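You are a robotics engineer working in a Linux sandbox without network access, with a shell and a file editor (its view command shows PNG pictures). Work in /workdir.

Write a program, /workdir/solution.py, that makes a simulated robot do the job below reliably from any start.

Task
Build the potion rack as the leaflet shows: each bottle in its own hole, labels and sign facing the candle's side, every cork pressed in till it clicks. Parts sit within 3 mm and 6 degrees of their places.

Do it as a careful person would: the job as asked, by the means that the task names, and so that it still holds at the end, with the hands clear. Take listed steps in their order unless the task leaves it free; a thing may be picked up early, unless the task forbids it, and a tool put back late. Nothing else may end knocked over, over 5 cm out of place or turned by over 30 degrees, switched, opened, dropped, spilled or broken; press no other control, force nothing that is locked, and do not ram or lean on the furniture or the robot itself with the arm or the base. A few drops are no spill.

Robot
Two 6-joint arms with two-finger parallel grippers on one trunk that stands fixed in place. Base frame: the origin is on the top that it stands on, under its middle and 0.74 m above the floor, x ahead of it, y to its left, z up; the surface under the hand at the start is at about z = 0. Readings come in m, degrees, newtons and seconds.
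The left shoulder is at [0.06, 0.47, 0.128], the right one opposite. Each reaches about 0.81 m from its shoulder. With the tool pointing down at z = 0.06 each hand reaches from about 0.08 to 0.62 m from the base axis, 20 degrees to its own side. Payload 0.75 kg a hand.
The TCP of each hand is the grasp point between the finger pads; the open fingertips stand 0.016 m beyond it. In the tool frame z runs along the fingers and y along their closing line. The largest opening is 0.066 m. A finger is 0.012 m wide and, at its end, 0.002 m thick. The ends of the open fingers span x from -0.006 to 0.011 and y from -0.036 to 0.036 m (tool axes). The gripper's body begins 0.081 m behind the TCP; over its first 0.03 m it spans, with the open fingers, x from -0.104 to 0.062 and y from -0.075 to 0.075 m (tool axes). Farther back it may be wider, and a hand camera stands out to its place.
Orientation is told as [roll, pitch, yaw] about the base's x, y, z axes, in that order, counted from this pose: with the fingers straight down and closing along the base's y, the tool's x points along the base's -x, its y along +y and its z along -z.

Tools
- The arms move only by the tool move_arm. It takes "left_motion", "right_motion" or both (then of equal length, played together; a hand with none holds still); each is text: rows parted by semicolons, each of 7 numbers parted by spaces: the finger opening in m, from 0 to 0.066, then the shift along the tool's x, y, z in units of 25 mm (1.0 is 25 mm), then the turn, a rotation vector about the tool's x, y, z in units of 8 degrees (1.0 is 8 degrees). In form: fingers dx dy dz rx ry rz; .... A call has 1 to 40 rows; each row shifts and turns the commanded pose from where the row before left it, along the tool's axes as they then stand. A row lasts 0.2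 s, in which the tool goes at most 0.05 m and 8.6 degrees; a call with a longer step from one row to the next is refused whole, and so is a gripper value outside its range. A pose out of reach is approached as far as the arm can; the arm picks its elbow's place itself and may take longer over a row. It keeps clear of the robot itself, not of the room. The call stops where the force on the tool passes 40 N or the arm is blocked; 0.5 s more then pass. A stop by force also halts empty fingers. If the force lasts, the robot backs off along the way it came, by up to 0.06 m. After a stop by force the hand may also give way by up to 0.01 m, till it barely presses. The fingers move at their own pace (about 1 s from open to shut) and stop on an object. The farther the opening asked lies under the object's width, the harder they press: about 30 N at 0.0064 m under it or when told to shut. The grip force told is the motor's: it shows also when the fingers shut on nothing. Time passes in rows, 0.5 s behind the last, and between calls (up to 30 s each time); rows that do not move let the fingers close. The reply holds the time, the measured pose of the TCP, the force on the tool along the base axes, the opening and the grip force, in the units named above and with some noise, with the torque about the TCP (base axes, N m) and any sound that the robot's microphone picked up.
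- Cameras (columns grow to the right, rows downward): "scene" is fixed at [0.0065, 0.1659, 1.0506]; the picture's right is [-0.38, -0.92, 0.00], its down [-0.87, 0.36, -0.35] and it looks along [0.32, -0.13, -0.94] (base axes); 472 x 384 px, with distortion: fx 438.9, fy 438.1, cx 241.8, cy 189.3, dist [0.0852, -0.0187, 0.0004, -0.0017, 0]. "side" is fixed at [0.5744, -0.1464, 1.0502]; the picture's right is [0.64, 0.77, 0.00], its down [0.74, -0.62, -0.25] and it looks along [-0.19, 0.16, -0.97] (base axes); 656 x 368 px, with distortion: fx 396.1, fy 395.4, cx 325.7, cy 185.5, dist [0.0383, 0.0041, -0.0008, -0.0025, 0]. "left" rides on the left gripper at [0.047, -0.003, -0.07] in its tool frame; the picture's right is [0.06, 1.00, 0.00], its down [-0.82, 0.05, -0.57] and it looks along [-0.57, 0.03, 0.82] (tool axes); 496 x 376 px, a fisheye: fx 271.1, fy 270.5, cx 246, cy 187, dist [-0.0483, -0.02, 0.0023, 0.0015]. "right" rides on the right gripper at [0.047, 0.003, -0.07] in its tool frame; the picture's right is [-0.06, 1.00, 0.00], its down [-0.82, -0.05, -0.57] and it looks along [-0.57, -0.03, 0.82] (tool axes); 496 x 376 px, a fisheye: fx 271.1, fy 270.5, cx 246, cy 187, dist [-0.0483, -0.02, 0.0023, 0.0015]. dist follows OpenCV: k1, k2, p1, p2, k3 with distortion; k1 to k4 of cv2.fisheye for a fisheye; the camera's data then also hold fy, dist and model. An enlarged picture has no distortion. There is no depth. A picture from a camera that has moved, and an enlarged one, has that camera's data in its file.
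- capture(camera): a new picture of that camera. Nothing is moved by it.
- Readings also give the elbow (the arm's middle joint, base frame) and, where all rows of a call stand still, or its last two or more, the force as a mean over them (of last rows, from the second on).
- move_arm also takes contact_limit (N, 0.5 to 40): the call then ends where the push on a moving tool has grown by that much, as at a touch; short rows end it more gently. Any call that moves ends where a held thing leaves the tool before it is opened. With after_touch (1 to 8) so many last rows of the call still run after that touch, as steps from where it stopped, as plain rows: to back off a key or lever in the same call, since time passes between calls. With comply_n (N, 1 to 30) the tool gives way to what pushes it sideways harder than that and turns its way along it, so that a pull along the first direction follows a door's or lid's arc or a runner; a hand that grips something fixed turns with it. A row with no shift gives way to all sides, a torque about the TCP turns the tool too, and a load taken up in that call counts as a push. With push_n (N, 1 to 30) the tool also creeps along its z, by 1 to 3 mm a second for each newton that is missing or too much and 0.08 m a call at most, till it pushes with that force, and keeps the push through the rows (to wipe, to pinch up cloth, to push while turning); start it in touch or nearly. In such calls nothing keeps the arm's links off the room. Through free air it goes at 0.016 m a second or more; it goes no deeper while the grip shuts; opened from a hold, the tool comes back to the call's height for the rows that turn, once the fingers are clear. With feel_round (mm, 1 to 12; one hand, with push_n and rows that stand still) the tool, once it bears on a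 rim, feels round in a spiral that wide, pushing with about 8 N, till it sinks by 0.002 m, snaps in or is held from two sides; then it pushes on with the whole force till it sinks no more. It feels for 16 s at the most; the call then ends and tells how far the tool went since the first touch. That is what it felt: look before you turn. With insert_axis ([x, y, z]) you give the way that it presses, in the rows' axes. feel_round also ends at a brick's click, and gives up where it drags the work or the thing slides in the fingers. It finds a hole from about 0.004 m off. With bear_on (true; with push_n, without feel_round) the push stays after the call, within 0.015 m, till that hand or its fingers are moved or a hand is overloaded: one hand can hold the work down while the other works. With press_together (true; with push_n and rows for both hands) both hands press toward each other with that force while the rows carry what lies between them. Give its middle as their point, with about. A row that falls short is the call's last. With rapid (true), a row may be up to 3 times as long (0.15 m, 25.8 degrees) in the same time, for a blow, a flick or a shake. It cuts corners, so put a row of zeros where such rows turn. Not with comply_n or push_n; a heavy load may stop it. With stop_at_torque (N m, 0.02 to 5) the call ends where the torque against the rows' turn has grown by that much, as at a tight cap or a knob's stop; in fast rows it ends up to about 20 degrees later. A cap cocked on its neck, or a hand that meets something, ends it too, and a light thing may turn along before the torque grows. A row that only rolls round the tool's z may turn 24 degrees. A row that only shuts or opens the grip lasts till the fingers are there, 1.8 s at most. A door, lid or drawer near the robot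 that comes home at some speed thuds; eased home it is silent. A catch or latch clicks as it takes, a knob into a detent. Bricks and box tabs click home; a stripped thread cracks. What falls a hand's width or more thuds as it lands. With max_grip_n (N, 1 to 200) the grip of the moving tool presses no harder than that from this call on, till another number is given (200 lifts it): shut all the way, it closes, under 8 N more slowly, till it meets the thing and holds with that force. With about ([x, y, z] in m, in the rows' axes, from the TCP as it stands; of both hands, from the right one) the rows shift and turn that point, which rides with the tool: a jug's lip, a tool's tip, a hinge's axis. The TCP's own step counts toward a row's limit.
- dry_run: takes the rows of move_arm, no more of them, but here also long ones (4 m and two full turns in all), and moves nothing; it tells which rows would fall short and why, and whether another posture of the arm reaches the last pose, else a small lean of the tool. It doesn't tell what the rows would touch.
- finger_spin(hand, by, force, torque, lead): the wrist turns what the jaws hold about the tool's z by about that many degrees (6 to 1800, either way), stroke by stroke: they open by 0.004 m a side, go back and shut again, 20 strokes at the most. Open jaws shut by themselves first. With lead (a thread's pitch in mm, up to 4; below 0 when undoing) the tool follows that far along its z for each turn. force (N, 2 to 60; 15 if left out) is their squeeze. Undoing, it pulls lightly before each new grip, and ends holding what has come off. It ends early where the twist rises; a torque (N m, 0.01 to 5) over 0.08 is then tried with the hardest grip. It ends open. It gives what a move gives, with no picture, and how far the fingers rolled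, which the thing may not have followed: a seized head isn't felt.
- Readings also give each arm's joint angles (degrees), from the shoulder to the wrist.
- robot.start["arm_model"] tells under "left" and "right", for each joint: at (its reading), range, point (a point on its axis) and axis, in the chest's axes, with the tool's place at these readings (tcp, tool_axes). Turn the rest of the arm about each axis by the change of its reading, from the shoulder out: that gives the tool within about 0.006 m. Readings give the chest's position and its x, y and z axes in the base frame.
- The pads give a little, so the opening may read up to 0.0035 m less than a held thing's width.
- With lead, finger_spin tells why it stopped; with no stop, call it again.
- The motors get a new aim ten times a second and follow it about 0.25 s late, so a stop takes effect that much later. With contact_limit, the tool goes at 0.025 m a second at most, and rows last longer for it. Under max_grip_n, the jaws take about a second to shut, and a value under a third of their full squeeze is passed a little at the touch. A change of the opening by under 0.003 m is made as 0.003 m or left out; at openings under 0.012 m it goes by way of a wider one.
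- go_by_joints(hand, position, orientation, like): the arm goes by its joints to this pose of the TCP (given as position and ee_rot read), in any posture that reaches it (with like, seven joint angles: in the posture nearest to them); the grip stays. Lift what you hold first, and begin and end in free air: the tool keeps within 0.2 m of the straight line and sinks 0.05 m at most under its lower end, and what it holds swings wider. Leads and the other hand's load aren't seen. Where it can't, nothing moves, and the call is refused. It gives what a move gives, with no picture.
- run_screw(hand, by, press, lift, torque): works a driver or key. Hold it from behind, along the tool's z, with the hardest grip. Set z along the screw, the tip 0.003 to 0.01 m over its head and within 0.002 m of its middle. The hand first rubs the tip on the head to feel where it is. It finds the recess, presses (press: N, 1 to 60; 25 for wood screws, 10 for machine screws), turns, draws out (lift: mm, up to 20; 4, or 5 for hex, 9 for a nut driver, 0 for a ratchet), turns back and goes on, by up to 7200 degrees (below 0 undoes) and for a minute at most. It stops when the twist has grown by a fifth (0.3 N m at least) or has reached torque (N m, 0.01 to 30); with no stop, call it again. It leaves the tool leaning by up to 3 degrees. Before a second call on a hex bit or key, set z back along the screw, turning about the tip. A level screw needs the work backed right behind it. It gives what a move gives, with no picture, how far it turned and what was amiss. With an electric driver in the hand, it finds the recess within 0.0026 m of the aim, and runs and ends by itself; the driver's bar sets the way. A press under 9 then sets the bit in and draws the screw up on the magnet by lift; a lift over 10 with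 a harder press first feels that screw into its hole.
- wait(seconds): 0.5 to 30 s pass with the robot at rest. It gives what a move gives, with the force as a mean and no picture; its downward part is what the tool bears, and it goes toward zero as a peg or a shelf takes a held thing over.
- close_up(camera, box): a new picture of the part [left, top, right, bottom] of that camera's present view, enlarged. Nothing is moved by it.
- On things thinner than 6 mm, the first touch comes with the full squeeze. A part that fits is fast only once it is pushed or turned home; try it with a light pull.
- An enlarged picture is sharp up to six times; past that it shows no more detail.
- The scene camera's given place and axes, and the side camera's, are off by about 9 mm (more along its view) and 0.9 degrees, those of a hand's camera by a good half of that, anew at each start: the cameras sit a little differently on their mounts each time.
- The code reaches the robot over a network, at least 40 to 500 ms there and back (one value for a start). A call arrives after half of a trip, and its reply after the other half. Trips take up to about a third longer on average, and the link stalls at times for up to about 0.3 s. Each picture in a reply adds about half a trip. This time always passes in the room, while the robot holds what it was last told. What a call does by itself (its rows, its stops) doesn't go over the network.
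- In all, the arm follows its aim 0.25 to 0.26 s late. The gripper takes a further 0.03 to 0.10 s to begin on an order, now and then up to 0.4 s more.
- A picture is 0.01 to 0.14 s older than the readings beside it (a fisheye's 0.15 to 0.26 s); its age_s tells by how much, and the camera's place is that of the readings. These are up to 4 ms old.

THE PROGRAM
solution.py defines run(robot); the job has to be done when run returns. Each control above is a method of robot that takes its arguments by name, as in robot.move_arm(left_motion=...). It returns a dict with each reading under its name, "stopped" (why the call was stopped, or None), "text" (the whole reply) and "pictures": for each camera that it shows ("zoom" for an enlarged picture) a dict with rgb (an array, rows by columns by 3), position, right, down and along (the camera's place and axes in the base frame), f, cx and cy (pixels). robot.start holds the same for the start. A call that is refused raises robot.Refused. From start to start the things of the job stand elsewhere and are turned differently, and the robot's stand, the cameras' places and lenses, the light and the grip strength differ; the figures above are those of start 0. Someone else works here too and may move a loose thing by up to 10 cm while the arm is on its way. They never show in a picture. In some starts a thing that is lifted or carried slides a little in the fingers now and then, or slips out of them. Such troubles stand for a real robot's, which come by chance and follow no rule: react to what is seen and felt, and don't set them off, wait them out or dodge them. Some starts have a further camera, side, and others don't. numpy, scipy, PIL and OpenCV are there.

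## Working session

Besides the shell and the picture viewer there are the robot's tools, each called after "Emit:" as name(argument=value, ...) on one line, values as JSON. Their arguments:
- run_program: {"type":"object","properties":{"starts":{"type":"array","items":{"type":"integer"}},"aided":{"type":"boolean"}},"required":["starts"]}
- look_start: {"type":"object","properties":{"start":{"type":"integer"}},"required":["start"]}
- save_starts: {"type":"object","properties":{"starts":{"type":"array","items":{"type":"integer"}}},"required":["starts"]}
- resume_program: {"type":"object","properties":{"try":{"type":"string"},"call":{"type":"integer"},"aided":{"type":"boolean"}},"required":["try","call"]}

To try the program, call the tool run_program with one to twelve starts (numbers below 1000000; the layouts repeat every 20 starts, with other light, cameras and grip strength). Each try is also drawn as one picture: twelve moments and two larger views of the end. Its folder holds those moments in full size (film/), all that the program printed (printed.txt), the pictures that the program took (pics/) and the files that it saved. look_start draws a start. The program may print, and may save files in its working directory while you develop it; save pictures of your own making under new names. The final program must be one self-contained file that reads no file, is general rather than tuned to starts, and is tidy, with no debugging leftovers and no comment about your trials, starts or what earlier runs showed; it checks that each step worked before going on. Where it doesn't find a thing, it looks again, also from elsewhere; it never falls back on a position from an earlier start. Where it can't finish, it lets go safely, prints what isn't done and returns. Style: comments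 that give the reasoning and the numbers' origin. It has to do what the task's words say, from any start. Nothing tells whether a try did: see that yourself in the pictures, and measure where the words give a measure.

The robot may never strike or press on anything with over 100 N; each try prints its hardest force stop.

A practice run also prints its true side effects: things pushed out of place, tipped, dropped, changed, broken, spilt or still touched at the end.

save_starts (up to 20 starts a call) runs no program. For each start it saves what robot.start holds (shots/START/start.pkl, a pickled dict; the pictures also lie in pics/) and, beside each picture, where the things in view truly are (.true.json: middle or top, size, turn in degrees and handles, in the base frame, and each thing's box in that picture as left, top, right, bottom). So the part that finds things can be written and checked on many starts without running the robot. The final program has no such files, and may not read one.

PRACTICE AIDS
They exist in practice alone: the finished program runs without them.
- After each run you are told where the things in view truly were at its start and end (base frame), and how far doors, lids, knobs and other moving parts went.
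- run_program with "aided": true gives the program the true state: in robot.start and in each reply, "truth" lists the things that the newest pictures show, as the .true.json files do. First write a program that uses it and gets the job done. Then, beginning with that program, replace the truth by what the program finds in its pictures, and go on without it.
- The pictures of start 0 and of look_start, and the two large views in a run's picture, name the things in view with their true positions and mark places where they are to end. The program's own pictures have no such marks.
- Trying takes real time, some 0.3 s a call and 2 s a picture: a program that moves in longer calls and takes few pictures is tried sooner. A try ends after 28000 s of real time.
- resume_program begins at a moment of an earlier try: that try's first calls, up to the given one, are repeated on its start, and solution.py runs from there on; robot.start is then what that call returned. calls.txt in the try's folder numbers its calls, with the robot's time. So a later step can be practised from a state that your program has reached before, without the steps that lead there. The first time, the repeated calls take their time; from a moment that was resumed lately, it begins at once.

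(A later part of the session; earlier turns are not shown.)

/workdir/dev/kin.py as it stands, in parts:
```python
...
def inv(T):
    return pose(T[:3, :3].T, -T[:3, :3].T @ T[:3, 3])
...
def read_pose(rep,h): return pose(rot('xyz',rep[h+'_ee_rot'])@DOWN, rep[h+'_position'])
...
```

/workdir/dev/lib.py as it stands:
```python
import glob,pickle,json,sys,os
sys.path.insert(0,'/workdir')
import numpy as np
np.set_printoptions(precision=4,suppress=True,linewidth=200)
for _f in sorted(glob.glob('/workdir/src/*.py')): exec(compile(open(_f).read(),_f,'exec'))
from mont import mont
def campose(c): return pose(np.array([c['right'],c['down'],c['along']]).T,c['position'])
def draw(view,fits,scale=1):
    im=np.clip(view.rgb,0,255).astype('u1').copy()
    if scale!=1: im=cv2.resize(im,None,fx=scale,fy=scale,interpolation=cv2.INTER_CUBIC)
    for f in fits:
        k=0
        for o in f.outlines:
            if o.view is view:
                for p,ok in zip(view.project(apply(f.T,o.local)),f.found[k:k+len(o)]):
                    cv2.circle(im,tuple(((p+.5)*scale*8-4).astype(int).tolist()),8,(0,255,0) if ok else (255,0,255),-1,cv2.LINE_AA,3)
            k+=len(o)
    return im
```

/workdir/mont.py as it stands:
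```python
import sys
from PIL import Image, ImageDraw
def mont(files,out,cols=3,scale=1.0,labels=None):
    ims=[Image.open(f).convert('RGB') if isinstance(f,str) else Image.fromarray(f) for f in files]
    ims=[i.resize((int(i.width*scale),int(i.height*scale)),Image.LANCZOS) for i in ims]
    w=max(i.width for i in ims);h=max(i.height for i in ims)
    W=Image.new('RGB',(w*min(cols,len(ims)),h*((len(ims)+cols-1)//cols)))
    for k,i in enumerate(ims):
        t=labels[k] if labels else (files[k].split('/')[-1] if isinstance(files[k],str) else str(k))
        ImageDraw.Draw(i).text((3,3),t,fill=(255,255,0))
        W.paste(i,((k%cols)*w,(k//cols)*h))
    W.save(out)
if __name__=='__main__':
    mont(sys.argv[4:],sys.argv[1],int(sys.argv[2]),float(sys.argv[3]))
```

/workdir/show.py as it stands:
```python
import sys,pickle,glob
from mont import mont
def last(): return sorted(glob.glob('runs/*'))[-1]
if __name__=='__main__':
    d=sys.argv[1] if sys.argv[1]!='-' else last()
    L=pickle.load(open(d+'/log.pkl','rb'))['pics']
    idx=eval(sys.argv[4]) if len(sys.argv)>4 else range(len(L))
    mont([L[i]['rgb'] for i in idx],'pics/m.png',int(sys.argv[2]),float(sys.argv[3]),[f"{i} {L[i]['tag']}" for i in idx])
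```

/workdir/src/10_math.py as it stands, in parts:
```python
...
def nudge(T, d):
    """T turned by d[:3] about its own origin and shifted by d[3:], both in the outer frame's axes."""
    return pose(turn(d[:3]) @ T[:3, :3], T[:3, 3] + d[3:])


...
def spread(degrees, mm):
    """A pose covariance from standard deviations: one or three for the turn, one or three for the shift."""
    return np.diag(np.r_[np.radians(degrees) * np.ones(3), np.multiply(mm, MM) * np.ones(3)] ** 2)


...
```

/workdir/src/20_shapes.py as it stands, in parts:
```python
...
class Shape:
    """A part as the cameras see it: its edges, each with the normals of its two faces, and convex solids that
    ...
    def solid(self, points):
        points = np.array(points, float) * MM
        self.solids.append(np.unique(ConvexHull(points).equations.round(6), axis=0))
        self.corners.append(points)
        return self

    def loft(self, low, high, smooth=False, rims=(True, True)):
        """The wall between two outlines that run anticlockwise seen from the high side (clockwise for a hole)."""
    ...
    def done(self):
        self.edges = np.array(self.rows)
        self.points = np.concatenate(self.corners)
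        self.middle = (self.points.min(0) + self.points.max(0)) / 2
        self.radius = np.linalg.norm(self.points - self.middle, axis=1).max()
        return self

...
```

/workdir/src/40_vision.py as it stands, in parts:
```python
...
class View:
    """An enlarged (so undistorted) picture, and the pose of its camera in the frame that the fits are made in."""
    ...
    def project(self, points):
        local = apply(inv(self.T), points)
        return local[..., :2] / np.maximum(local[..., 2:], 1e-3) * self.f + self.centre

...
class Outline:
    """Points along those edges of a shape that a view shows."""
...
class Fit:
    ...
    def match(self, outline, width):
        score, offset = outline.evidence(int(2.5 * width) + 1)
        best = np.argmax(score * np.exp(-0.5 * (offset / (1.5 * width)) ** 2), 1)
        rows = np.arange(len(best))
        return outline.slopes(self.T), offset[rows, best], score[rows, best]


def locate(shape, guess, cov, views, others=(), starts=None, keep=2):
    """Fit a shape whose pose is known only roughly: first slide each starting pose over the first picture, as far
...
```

```bash
cd /workdir; cat > dev/a4.py <<'E'
from lib import *
for run in sorted(glob.glob('runs/007*'))[:2]:
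    D=pickle.load(open(run+'/log.pkl','rb')); M=[m for m in D['moves'] if m[0]=='right']
    print(run)
    for i,m in enumerate(M):
        if run.endswith('0') and i<30 or i>=30 and i<38 or i in(9,10,22,23): print(i,(m[3]-M[max(i-1,0)][3]).round(1),'lag',(m[3]-m[4]).round(2),m[5])
E
python3 dev/a4.py; python3 show.py runs/007_start7 3 0.8 "[0,1,2]"
```

```text
runs/007_start0
0 [0. 0. 0. 0. 0. 0.] lag [ 0.31  1.31  0.24 -0.1  -0.15  0.07] [3.2, 6.4, 0.4]
1 [0. 0. 0. 0. 0. 0.] lag [ 0.31  1.22  0.12 -0.14 -0.04  0.08] [2.5, 5.8, 0.3]
2 [0. 0. 0. 0. 0. 0.] lag [ 0.23  1.12 -0.01  0.12  0.19 -0.08] [2.4, 5.8, 0.5]
3 [0. 0. 0. 0. 0. 0.] lag [ 0.07  1.07  0.09  0.15 -0.04 -0.03] [1.7, 4.3, -1.2]
4 [0. 0. 0. 0. 0. 0.] lag [ 0.09  1.02  0.1   0.01 -0.05  0.05] [0.6, 1.8, -2.3]
5 [ 0.  0.  0. -0. -0.  0.] lag [ 0.08  1.04  0.17  0.01 -0.1   0.04] [0.6, 0.7, -1.7]
6 [0.5 0.5 0.5 0.5 0.5 0.5] lag [0.13 1.14 0.01 0.49 0.46 0.07] [2.8, 5.4, -0.1]
7 [0.5 0.5 0.5 0.5 0.5 0.5] lag [ 0.06  1.41  0.49  0.53 -0.12 -0.22] [1.9, 5.4, -0.2]
8 [0.5 0.5 0.5 0.5 0.5 0.5] lag [ 0.08  1.08 -0.04  0.63  0.44 -0.1 ] [4.2, 6.2, -0.1]
9 [0.5 0.5 0.5 0.5 0.5 0.5] lag [0.16 1.23 0.07 0.63 0.55 0.22] [2.4, 5.8, -0.6]
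10 [0.5 0.5 0.5 0.5 0.5 0.5] lag [ 0.01  1.33  0.32  0.67  0.25 -0.26] [2.9, 5.8, 0.2]
11 [0.5 0.5 0.5 0.5 0.5 0.5] lag [-0.09  1.28  0.02  0.41  0.34 -0.16] [1.7, 5.6, 0.1]
12 [-0.5 -0.5 -0.5 -0.5 -0.5 -0.5] lag [-0.33  0.73 -0.48  0.24 -0.18 -0.49] [-0.9, -1.1, -1.0]
13 [-0.5 -0.5 -0.5 -0.5 -0.5 -0.5] lag [-0.17  0.23 -0.53  0.08  0.03 -0.58] [-0.4, -2.6, -1.6]
14 [-0.5 -0.5 -0.5 -0.5 -0.5 -0.5] lag [-0.17 -0.31 -0.46 -0.04 -0.08 -0.33] [-1.9, -3.4, -0.7]
15 [-0.5 -0.5 -0.5 -0.5 -0.5 -0.5] lag [-0.19 -0.64 -0.35 -0.08 -0.24 -0.52] [-2.4, -5.2, -1.0]
16 [-0.5 -0.5 -0.5 -0.5 -0.5 -0.5] lag [-0.23 -0.74 -0.57  0.17  0.03 -0.4 ] [-2.1, -5.3, -0.9]
17 [-0.5 -0.5 -0.5 -0.5 -0.5 -0.5] lag [-0.16 -0.93 -0.65 -0.13  0.   -0.46] [-2.6, -4.2, -0.5]
18 [-0.5 -0.5 -0.5 -0.5 -0.5 -0.5] lag [-0.31 -0.62 -0.36  0.06 -0.25 -0.33] [-3.6, -4.8, -0.6]
19 [-0.5 -0.5 -0.5 -0.5 -0.5 -0.5] lag [-0.25 -0.75 -0.48 -0.22 -0.25 -0.45] [-2.8, -3.9, -0.1]
20 [-0.5 -0.5 -0.5 -0.5 -0.5 -0.5] lag [-0.18 -0.76 -0.46 -0.07 -0.22 -0.28] [-2.5, -5.8, -1.5]
21 [-0.5 -0.5 -0.5 -0.5 -0.5 -0.5] lag [-0.34 -1.01 -0.56  0.15  0.03 -0.34] [-1.5, -3.0, -0.5]
22 [-0.5 -0.5 -0.5 -0.5 -0.5 -0.5] lag [-0.2  -0.93 -0.39 -0.33 -0.4  -0.3 ] [-3.1, -5.8, -1.2]
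23 [-0.5 -0.5 -0.5 -0.5 -0.5 -0.5] lag [-0.19 -0.78 -0.32 -0.08 -0.24 -0.07] [-1.5, -2.4, 0.8]
24 [0.5 0.5 0.5 0.5 0.5 0.5] lag [-0.1  -0.19  0.24  0.43  0.07 -0.37] [1.8, 1.6, 1.0]
25 [0.5 0.5 0.5 0.5 0.5 0.5] lag [-0.    0.26  0.17  0.46  0.46 -0.12] [2.6, 3.5, 0.3]
26 [0.5 0.5 0.5 0.5 0.5 0.5] lag [0.08 0.73 0.19 0.45 0.35 0.25] [2.5, 4.9, -0.2]
27 [0.5 0.5 0.5 0.5 0.5 0.5] lag [ 0.14  1.26  0.12  0.48  0.05 -0.03] [1.3, 2.6, -1.7]
28 [0.5 0.5 0.5 0.5 0.5 0.5] lag [0.13 1.54 0.48 0.43 0.14 0.16] [4.0, 6.1, 0.8]
29 [0.5 0.5 0.5 0.5 0.5 0.5] lag [ 0.11  1.22  0.03  0.43  0.58 -0.21] [3.2, 6.7, 0.1]
30 [ 22.9 -12.9 -23.4 -24.   23.1  20.1] lag [ 11.59 -10.26 -15.98 -12.4   14.79   7.55] [-0.9, -6.0, -2.0]
31 [-9.  -0.2 -1.9  5.6 -2.2  6.5] lag [ 11.86  -6.86 -14.35 -12.9   13.48   9.76] [-2.7, -6.7, -1.3]
32 [-12.5  21.   22.8  18.1 -21.  -76. ] lag [ 16.44   2.09  -8.5  -18.47   7.76  19.82] [4.3, 5.4, -0.3]
33 [ -8.1 -25.6 -31.5   8.3  22.8  49.4] lag [ 11.     1.7   -9.36 -12.2    6.76  13.53] [-5.4, -5.1, -1.9]
34 [  2.5  22.2  24.3  -0.2 -10.6 -56.7] lag [ 15.86   3.87  -7.85 -14.73   5.18  18.3 ] [5.1, 4.8, 0.5]
35 [  8.3   1.6  17.3 -12.8 -21.5  19.4] lag [ 14.52   2.32  -7.29 -19.47   8.46  21.33] [4.5, 5.2, -0.6]
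36 [-11.  -12.8 -32.1  16.8  28.3  24.9] lag [ 13.37   2.22  -8.62 -13.17   4.87  15.82] [-4.8, -4.7, -2.4]
37 [ 15.7  22.6  48.2 -27.  -43.3   2.7] lag [ 16.74   1.06  -7.6  -27.2   11.45  29.35] [3.9, 4.9, -1.4]
runs/007_start2
9 [0.5 0.5 0.5 0.5 0.5 0.5] lag [-0.09  0.64  0.36  0.59  0.08 -0.13] [2.9, 6.5, -0.3]
10 [0.5 0.5 0.5 0.5 0.5 0.5] lag [-0.21  0.71  0.38  0.68  0.08 -0.52] [1.7, 6.3, 1.1]
22 [-0.5 -0.5 -0.5 -0.5 -0.5 -0.5] lag [-0.25 -1.1  -0.68  0.09 -0.02 -0.21] [-2.2, -4.3, -1.2]
23 [-0.5 -0.5 -0.5 -0.5 -0.5 -0.5] lag [-0.31 -1.07 -0.73  0.2  -0.23 -0.53] [-3.6, -5.2, -1.0]
30 [ 25.4 -14.7 -23.4 -22.1  25.1  23.7] lag [ 18.2  -13.64 -20.04 -15.69  20.8   15.15] [0.0, -4.7, -1.4]
31 [-10.1   1.4   0.5   4.9  -4.    5.8] lag [ 19.11  -8.25 -17.51 -17.28  19.09  18.91] [-1.0, -2.5, 1.1]
32 [-13.2  21.4  19.1  16.1 -19.1 -78.3] lag [ 27.61   2.89 -11.37 -26.89   9.3   34.79] [2.7, 4.4, 0.8]
33 [-10.6 -22.8 -22.2   9.7  15.5  46.6] lag [ 17.31   4.83 -10.34 -16.58   7.8   23.64] [-4.6, -4.2, -0.8]
34 [  3.6  20.   16.5  -0.6  -4.9 -55.7] lag [ 26.04   6.43  -9.88 -20.01   6.19  31.38] [5.8, 3.7, 0.5]
35 [ 10.3   0.3  15.6 -13.7 -19.8  22. ] lag [ 24.76   2.53 -10.6  -29.08  11.85  37.32] [5.6, 4.3, 0.6]
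36 [-13.9 -10.3 -26.5  18.   23.7  21. ] lag [ 21.54   5.64 -10.31 -17.89   5.17  27.06] [-5.1, -3.6, -1.5]
37 [  1.7 -15.5 -17.4  -2.7   8.3 -78.5] lag [ 17.51   2.92 -12.24 -16.37   8.09  21.26] [-5.3, -5.9, -1.3]
```

View /workdir/pics/m.png

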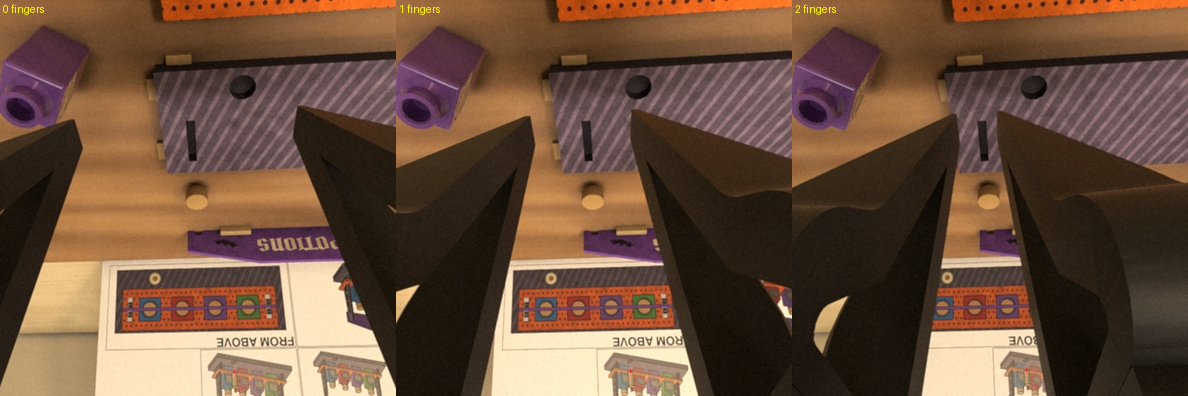

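```bash
cd /workdir; cat > dev/f1.py <<'E'
from lib import *
import kin
from scipy.optimize import least_squares
def fingers(p,op):
    x0,x1,t0,x2,x3,yi,yo,y0=p; s=Shape("black")
    for sg in(1,-1):
        def r(xa,xb,ya,yb,z):
            o=np.array([(xa,ya),(xb,ya),(xb,yb),(xa,yb)])+(0,op*500); o=o*(1,sg); return np.c_[o[::sg],[z]*4]
        lo,hi=r(x2,x3,yi,yo,-20),r(x0,x1,y0,y0+t0,16)
        s.solid(np.r_[lo,hi]).loft(lo,hi,rims=(False,True))
    return s.done()
def undist(c):
    K=np.array([[c['f'],0,c['cx']-.5],[0,c['fy'],c['cy']-.5],[0,0,1.]]); N=np.array([[350,0,247.5],[0,350,199.5],[0,0,1.]])
    return dict(rgb=cv2.fisheye.undistortImage(c['rgb'],K,np.array(c['dist']),Knew=N,new_size=(496,400)),f=350,cx=248,cy=200)
H=[]
for run in sorted(glob.glob('runs/007*')):
    D=pickle.load(open(run+'/log.pkl','rb')); st=D['start']
    for h in('right','left'):
        X=inv(kin.read_pose(st,h))@campose(st['pictures'][h])
        H.append([X,X.copy(),[(c,c['rep'][h+'_opening']) for c in D['pics'] if c['cam']==h and c['tag']=='fingers'],1])
for s in range(20):
    st=pickle.load(open(f'shots/{s}/start.pkl','rb'))
    for h in('right','left'):
        X=inv(kin.read_pose(st,h))@campose(st['pictures'][h]); H.append([X,X.copy(),[(undist(st['pictures'][h]),0.066)],0.3])
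p=np.array([-3,7,2,-20,15,3,18,0.])
for it in range(5):
    N=np.zeros((8,8)); b=np.zeros(8); ims=[]; sup=[]; D=[]
    for hh in H:
        X0,X,cs,wt=hh
        if it==0:
            c,op=cs[0]; f=locate(fingers(p,op),np.eye(4),spread(1,4),[View(c,X)]); X=inv(f.T)@X
        A=np.zeros((14,14)); g=np.zeros(14)
        for c,op in cs:
            v=View(c,X); sh=fingers(p,op); o=Outline(v,sh,np.eye(4)); F=Fit.__new__(Fit); F.T=np.eye(4); wd=[6,4,2.5,1.5,1][it]
            J,off,w=F.match(o,wd); Jp=[]
            for k in range(8):
                E=fingers(p+np.eye(8)[k]*.01,op).edges[o.index]; Jp.append(((v.project(E[:,:3]+o.t[:,None]*(E[:,3:6]-E[:,:3]))-o.pixels)*o.normal).sum(1)/.01)
            J=np.c_[J,np.array(Jp).T]; ww=w/(1+(off/wd)**2)*wt*o.rim; A+=J.T@(J*ww[:,None]); g+=J.T@(ww*off)
            F.outlines=[o]; F.found=(w>.2)&(abs(off)<1.5); ims.append(draw(v,[F])); sup.append(F.found[o.rim].mean())
        Pi=np.linalg.inv(spread(.5,4)); e=gap(X0@inv(X),np.eye(4)); A[:6,:6]+=Pi; g[:6]-=Pi@e
        Ai=np.linalg.inv(A[:6,:6]); N+=A[6:,6:]-A[6:,:6]@Ai@A[:6,6:]; b+=g[6:]-A[6:,:6]@Ai@g[:6]; D.append((X,Ai,A[:6,6:],g[:6]))
    dp=np.linalg.solve(N+np.eye(8)/25,b); p=p+dp
    for hh,(X,Ai,B,g) in zip(H,D): hh[1]=inv(nudge(np.eye(4),Ai@(g-B@dp)))@X
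    print(it,p.round(2),np.mean(sup[:18]).round(2),np.mean(sup[18:]).round(2))
E=np.array([gap(inv(h[0])@h[1],np.eye(4)) for h in H]); E[:,:3]=np.degrees(E[:,:3]); E[:,3:]*=1000
print(E[:6].round(1)); print('mean',E[6:].mean(0).round(2),'sd',E[6:].std(0).round(2)); print(H[0][0],H[1][0])
mont([ims[i] for i in(0,2,13,20)],'pics/m.png',4,0.9)
E
python3 dev/f1.py
```

```text
0 [ -2.26   7.48   2.   -15.05  14.77   3.57  17.7   -0.05] 0.57 0.52
1 [ -2.24   7.7    1.78 -15.38  14.82   3.64  17.88  -0.06] 0.98 0.85
2 [ -2.21   7.75   1.72 -15.32  14.8    3.61  17.96  -0.07] 0.99 0.89
3 [ -2.2    7.76   1.7  -15.27  14.79   3.6   17.98  -0.06] 0.99 0.9
4 [ -2.19   7.77   1.69 -15.25  14.79   3.6   17.98  -0.06] 0.99 0.9
[[ 0.1 -0.1 -0.1 -0.8 -0.1  0.8]
 [-0.3  0.4 -0.3  0.9  2.4 -7.6]
 [-0.4  0.4  0.2  4.4  5.  -4.1]
 [ 0.1  0.   0.7 -4.2 -0.8 -2.5]
 [-0.  -0.1  0.2  2.1  1.7  1.2]
 [ 0.2  0.6 -0.4  0.1  0.6 -2.5]]
mean [ 0.   -0.03  0.12  0.43  0.51 -0.67] sd [0.23 0.28 0.4  3.61 3.48 5.11]
[[-0.0617 -0.8164 -0.574   0.0475]
 [ 0.998  -0.0513 -0.0345  0.003 ]
 [-0.0013 -0.5752  0.8181 -0.0707]
 [ 0.      0.      0.      1.    ]] [[ 0.0577 -0.8166 -0.5743  0.0487]
 [ 0.9983  0.0469  0.0337 -0.0028]
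 [-0.0006 -0.5753  0.8179 -0.0698]
 [ 0.      0.      0.      1.    ]]
```

View /workdir/pics/m.png

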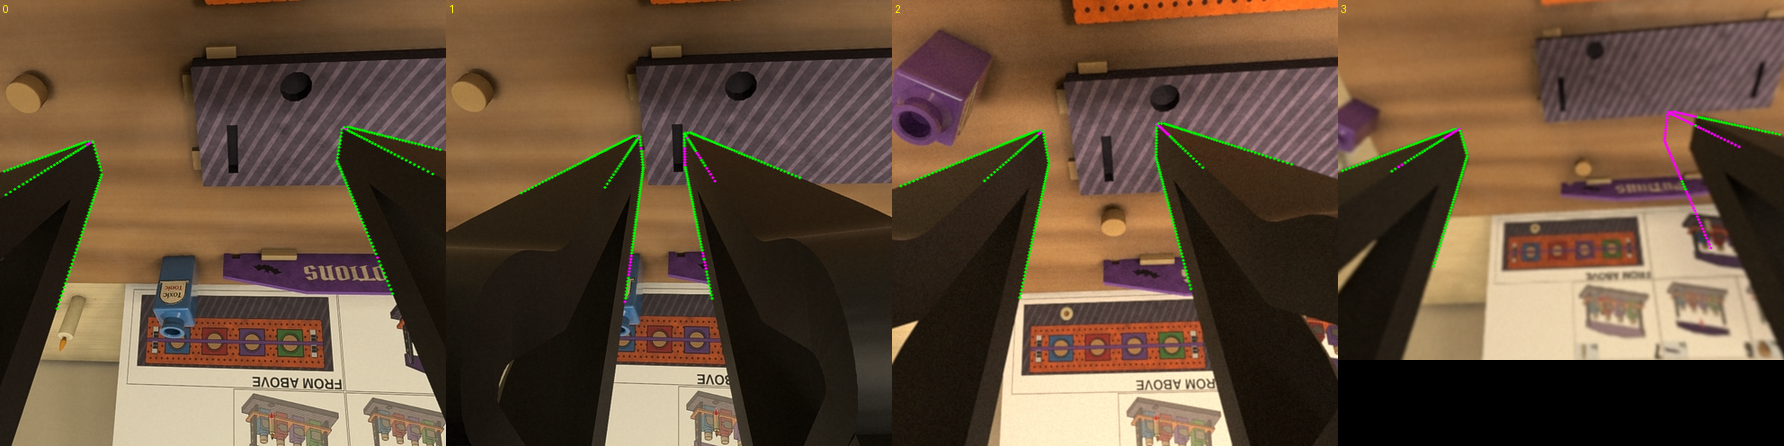

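```bash
cd /workdir && ls -la . src dev runs && cat src/10_math.py src/20_shapes.py src/30_parts.py
```

```text
.:
total 100
drwxr-xr-x  8 agent agent  4096 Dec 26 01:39 .
drwxr-xr-x 22 root  root   4096 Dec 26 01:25 ..
drwxr-xr-x  2 agent agent  4096 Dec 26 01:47 dev
-rw-r--r--  1 agent agent   761 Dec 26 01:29 mont.py
drwxr-xr-x  2 agent agent  4096 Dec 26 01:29 pics
drwxr-xr-x 10 agent agent  4096 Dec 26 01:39 runs
drwxr-xr-x 22 agent agent  4096 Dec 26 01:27 shots
-rw-r--r--  1 agent agent   408 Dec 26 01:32 show.py
-rw-r--r--  1 agent agent  5880 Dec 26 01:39 solution.py
drwxr-xr-x  2 agent agent  4096 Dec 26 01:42 src
drwxr-xr-x  3 agent agent  4096 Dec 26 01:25 start0
-rw-r--r--  1 agent agent   844 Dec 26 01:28 summ.py
-rw-r--r--  1 agent agent 41622 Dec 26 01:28 summ.txt
-rw-r--r--  1 agent agent   655 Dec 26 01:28 summ2.py

dev:
total 7520
drwxr-xr-x 2 agent agent    4096 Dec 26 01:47 .
drwxr-xr-x 8 agent agent    4096 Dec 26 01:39 ..
-rw-r--r-- 1 agent agent 7640662 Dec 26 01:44 a1.pkl
-rw-r--r-- 1 agent agent     924 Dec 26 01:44 a1.py
-rw-r--r-- 1 agent agent     724 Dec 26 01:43 a2.py
-rw-r--r-- 1 agent agent    2150 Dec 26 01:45 a3.py
-rw-r--r-- 1 agent agent     349 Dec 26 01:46 a4.py
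-rw-r--r-- 1 agent agent    2867 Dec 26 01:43 col.py
-rw-r--r-- 1 agent agent    2862 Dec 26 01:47 f1.py
-rw-r--r-- 1 agent agent    1056 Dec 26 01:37 g1.py
-rw-r--r-- 1 agent agent    1592 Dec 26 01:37 g2.py
-rw-r--r-- 1 agent agent    1664 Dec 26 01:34 kin.py
-rw-r--r-- 1 agent agent     859 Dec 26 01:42 lib.py
-rw-r--r-- 1 agent agent    2479 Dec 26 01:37 rect.py
-rw-r--r-- 1 agent agent    3088 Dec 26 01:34 x_base.py

runs:
total 40
drwxr-xr-x 10 agent agent 4096 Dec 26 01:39 .
drwxr-xr-x  8 agent agent 4096 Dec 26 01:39 ..
drwxr-xr-x  3 agent agent 4096 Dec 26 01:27 002_start1
drwxr-xr-x  4 agent agent 4096 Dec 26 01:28 003_start0
drwxr-xr-x  4 agent agent 4096 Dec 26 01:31 004_start0
drwxr-xr-x  4 agent agent 4096 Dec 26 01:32 005_start0
drwxr-xr-x  4 agent agent 4096 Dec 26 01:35 006_start0
drwxr-xr-x  4 agent agent 4096 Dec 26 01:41 007_start0
drwxr-xr-x  4 agent agent 4096 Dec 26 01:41 007_start2
drwxr-xr-x  4 agent agent 4096 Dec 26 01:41 007_start7

src:
total 36
drwxr-xr-x 2 agent agent  4096 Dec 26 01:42 .
drwxr-xr-x 8 agent agent  4096 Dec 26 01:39 ..
-rw-r--r-- 1 agent agent  1789 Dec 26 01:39 10_math.py
-rw-r--r-- 1 agent agent  4604 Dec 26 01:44 20_shapes.py
-rw-r--r-- 1 agent agent   979 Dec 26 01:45 30_parts.py
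-rw-r--r-- 1 agent agent 10953 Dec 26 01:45 40_vision.py
import cv2
import numpy as np
from scipy.spatial import ConvexHull
from scipy.spatial.transform import Rotation

MM = 0.001
EX, EY, EZ = np.eye(3)
DOWN = np.diag([-1.0, 1.0, -1.0])       # the tool's axes at roll = pitch = yaw = 0


# ------------------------------------------------------------------ poses (4 x 4 matrices)

def rot(axes, degrees):
    return Rotation.from_euler(axes, degrees, degrees=True).as_matrix()


def turn(vector):
    return Rotation.from_rotvec(vector).as_matrix()


def rotvec(R):
    return Rotation.from_matrix(R).as_rotvec()


def unit(v):
    return v / np.maximum(np.linalg.norm(v, axis=-1, keepdims=True), 1e-12)


def pose(R=np.eye(3), p=(0, 0, 0)):
    T = np.eye(4)
    T[:3, :3], T[:3, 3] = R, p
    return T


def shift(x=0.0, y=0.0, z=0.0):
    return pose(p=(x, y, z))


def inv(T):
    return pose(T[:3, :3].T, -T[:3, :3].T @ T[:3, 3])


def apply(T, points):
    return np.asarray(points, float) @ T[:3, :3].T + T[:3, 3]


def nudge(T, d):
    """T turned by d[:3] about its own origin and shifted by d[3:], both in the outer frame's axes."""
    return pose(turn(d[:3]) @ T[:3, :3], T[:3, 3] + d[3:])


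def gap(A, B):
    """The d with nudge(B, d) == A."""
    return np.r_[rotvec(A[:3, :3] @ B[:3, :3].T), A[:3, 3] - B[:3, 3]]


def blend(A, B, t):
    return nudge(A, gap(B, A) * t)


def skew(v):
    return np.array([[0, -v[2], v[1]], [v[2], 0, -v[0]], [-v[1], v[0], 0]])


def spread(degrees, mm):
    """A pose covariance from standard deviations: one or three for the turn, one or three for the shift."""
    return np.diag(np.r_[np.radians(degrees) * np.ones(3), np.multiply(mm, MM) * np.ones(3)] ** 2)


def tilt_of(T):
    """Degrees between a pose's z and the vertical."""
    return np.degrees(np.arccos(np.clip(T[2, 2], -1, 1)))


# ------------------------------------------------------------------ shapes

TONES = (None, "red", "green", "blue", "purple", "orange", "slate", "black")


class Shape:
    """A part as the cameras see it: its edges, each with the normals of its two faces, and convex solids that
    hide what lies behind them. It is built in mm and kept in m."""

    def __init__(self, tone=None):
        self.tone = tone                # the colour expected just inside the edges that are added next
        self.rows, self.solids, self.corners = [], [], []

    def edge(self, a, b, n1, n2, smooth=False):
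        self.rows.append(np.r_[np.multiply(a, MM), np.multiply(b, MM), n1, n2, smooth, TONES.index(self.tone)])

    def add(self, other, T=np.eye(4)):
        """Take in a finished shape at a pose."""
        E, R = other.edges, T[:3, :3].T
        self.rows += list(np.c_[apply(T, E[:, :3]), apply(T, E[:, 3:6]), E[:, 6:9] @ R, E[:, 9:12] @ R, E[:, 12:]])
        self.solids += [planes @ inv(T) for planes in other.solids]
        self.corners += [apply(T, points) for points in other.corners]
        return self

    def solid(self, points):
        points = np.array(points, float) * MM
        self.solids.append(np.unique(ConvexHull(points).equations.round(6), axis=0))
        self.corners.append(points)
        return self

    def loft(self, low, high, smooth=False, rims=(True, True)):
        """The wall between two outlines that run anticlockwise seen from the high side (clockwise for a hole)."""
        low, high = np.array(low, float), np.array(high, float)
        low2, high2 = np.roll(low, -1, 0), np.roll(high, -1, 0)
        normals = unit(np.cross(low2 - low + high2 - high, high - low + high2 - low2))
        axis = unit(np.cross(low, low2).sum(0) + np.cross(high, high2).sum(0))
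        axis *= np.sign(axis @ (high - low).mean(0))
        for i, n in enumerate(normals):
            self.edge(low[i], high[i], normals[i - 1], n, smooth)
            if rims[0]:
                self.edge(low[i], low2[i], n, -axis)
            if rims[1]:
                self.edge(high[i], high2[i], n, axis)
        return self

    def plate(self, outline, z0, z1, axes=np.eye(3), solid=True, **options):
        """An outline drawn out from z0 to z1; the rows of axes are the directions of its x, y and z."""
        low, high = (np.c_[outline, np.full(len(outline), z)] @ axes for z in (z0, z1))
        if solid:
            self.solid(np.r_[low, high])
        return self.loft(low, high, **options)

    def face(self, outline, z):
        """The outline of an upward face, whatever lies beyond it."""
        for a, b in zip(outline, np.roll(outline, -1, 0)):
            outward = unit(np.array([b[1] - a[1], a[0] - b[0], 0]))
            self.edge(np.r_[a, z], np.r_[b, z], EZ, unit(0.05 * outward - EZ))
        return self

    def lathe(self, r0, z0, r1, z1, **options):
        low, high = np.c_[circle(r0), np.full(32, z0)], np.c_[circle(r1), np.full(32, z1)]
        return self.solid(np.r_[low[::2], high[::2]]).loft(low, high, smooth=True, **options)

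    def done(self):
        self.edges = np.array(self.rows)
        self.points = np.concatenate(self.corners)
        self.middle = (self.points.min(0) + self.points.max(0)) / 2
        self.radius = np.linalg.norm(self.points - self.middle, axis=1).max()
        return self

    def hides(self, eye, points, margin):
        """Which of the points lie behind a solid grown by margin; eye and points are in the shape's frame."""
        hidden = np.zeros(len(points), bool)
        for planes in self.solids:
            outside = planes[:, :3] @ eye + planes[:, 3] - margin
            rate = (points - eye) @ planes[:, :3].T
            at = -outside / np.where(np.abs(rate) < 1e-12, 1e-12, rate)
            enter = np.where(rate < 0, at, 0).max(1)
            hidden |= enter < np.where(rate >= 0, at, 1).min(1).clip(max=1)
        return hidden

    def distance(self, points):
        """How far each point lies outside the shape (a little less than that off its corners)."""
        return np.min([(points @ planes[:, :3].T + planes[:, 3]).max(1) for planes in self.solids], axis=0)


def circle(r, x=0.0, y=0.0):
    a = np.arange(32) * np.pi / 16
    return np.c_[x + r * np.cos(a), y + r * np.sin(a)]


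def rect(half_x, half_y, x=0.0, y=0.0):
    return np.array([(-1, -1), (1, -1), (1, 1), (-1, 1)]) * (half_x, half_y) + (x, y)


def mirrored(half):
    """An anticlockwise outline from its right half, given from the bottom up."""
    half = np.array(half, float)
    return np.r_[half, half[::-1] * (-1, 1)]

def plinth_shape():
    s = Shape("slate").solid(np.r_[np.c_[rect(42, 118), [-13] * 4], np.c_[rect(42, 118), [0] * 4]])
    for outline in (rect(42, 118), rect(18.2, 3.2, 12, 97)[::-1], rect(18.2, 3.2, 12, -97)[::-1],
                    circle(8.3, -29, -62)[::-1]):
        s.face(outline, 0)
    return s.done()

def block(half_x, half_y, z0, z1, x=0.0, y=0.0):
    return np.r_[np.c_[rect(half_x, half_y, x, y), [z0] * 4], np.c_[rect(half_x, half_y, x, y), [z1] * 4]]

def shelf_shape():
    s = Shape("orange").face(rect(27, 108), 0)
    holes = [(3.4, -97)] + [(15.5, y) for y in (-69, -23, 23, 69)] + [(3.4, 97)]
    for half, y in holes:
        s.face(rect(15.5, half, 0, y)[::-1], 0)
    sides = [-108] + [y + k * half for half, y in holes for k in (-1, 1)] + [108]
    for a, b in zip(sides[::2], sides[1::2]):
        s.solid(block(16, (b - a) / 2, -4, 0, 0, (a + b) / 2))
    for x in (-21.25, 21.25):
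        s.solid(block(5.75, 108, -4, 0, x))
    return s.done()
```

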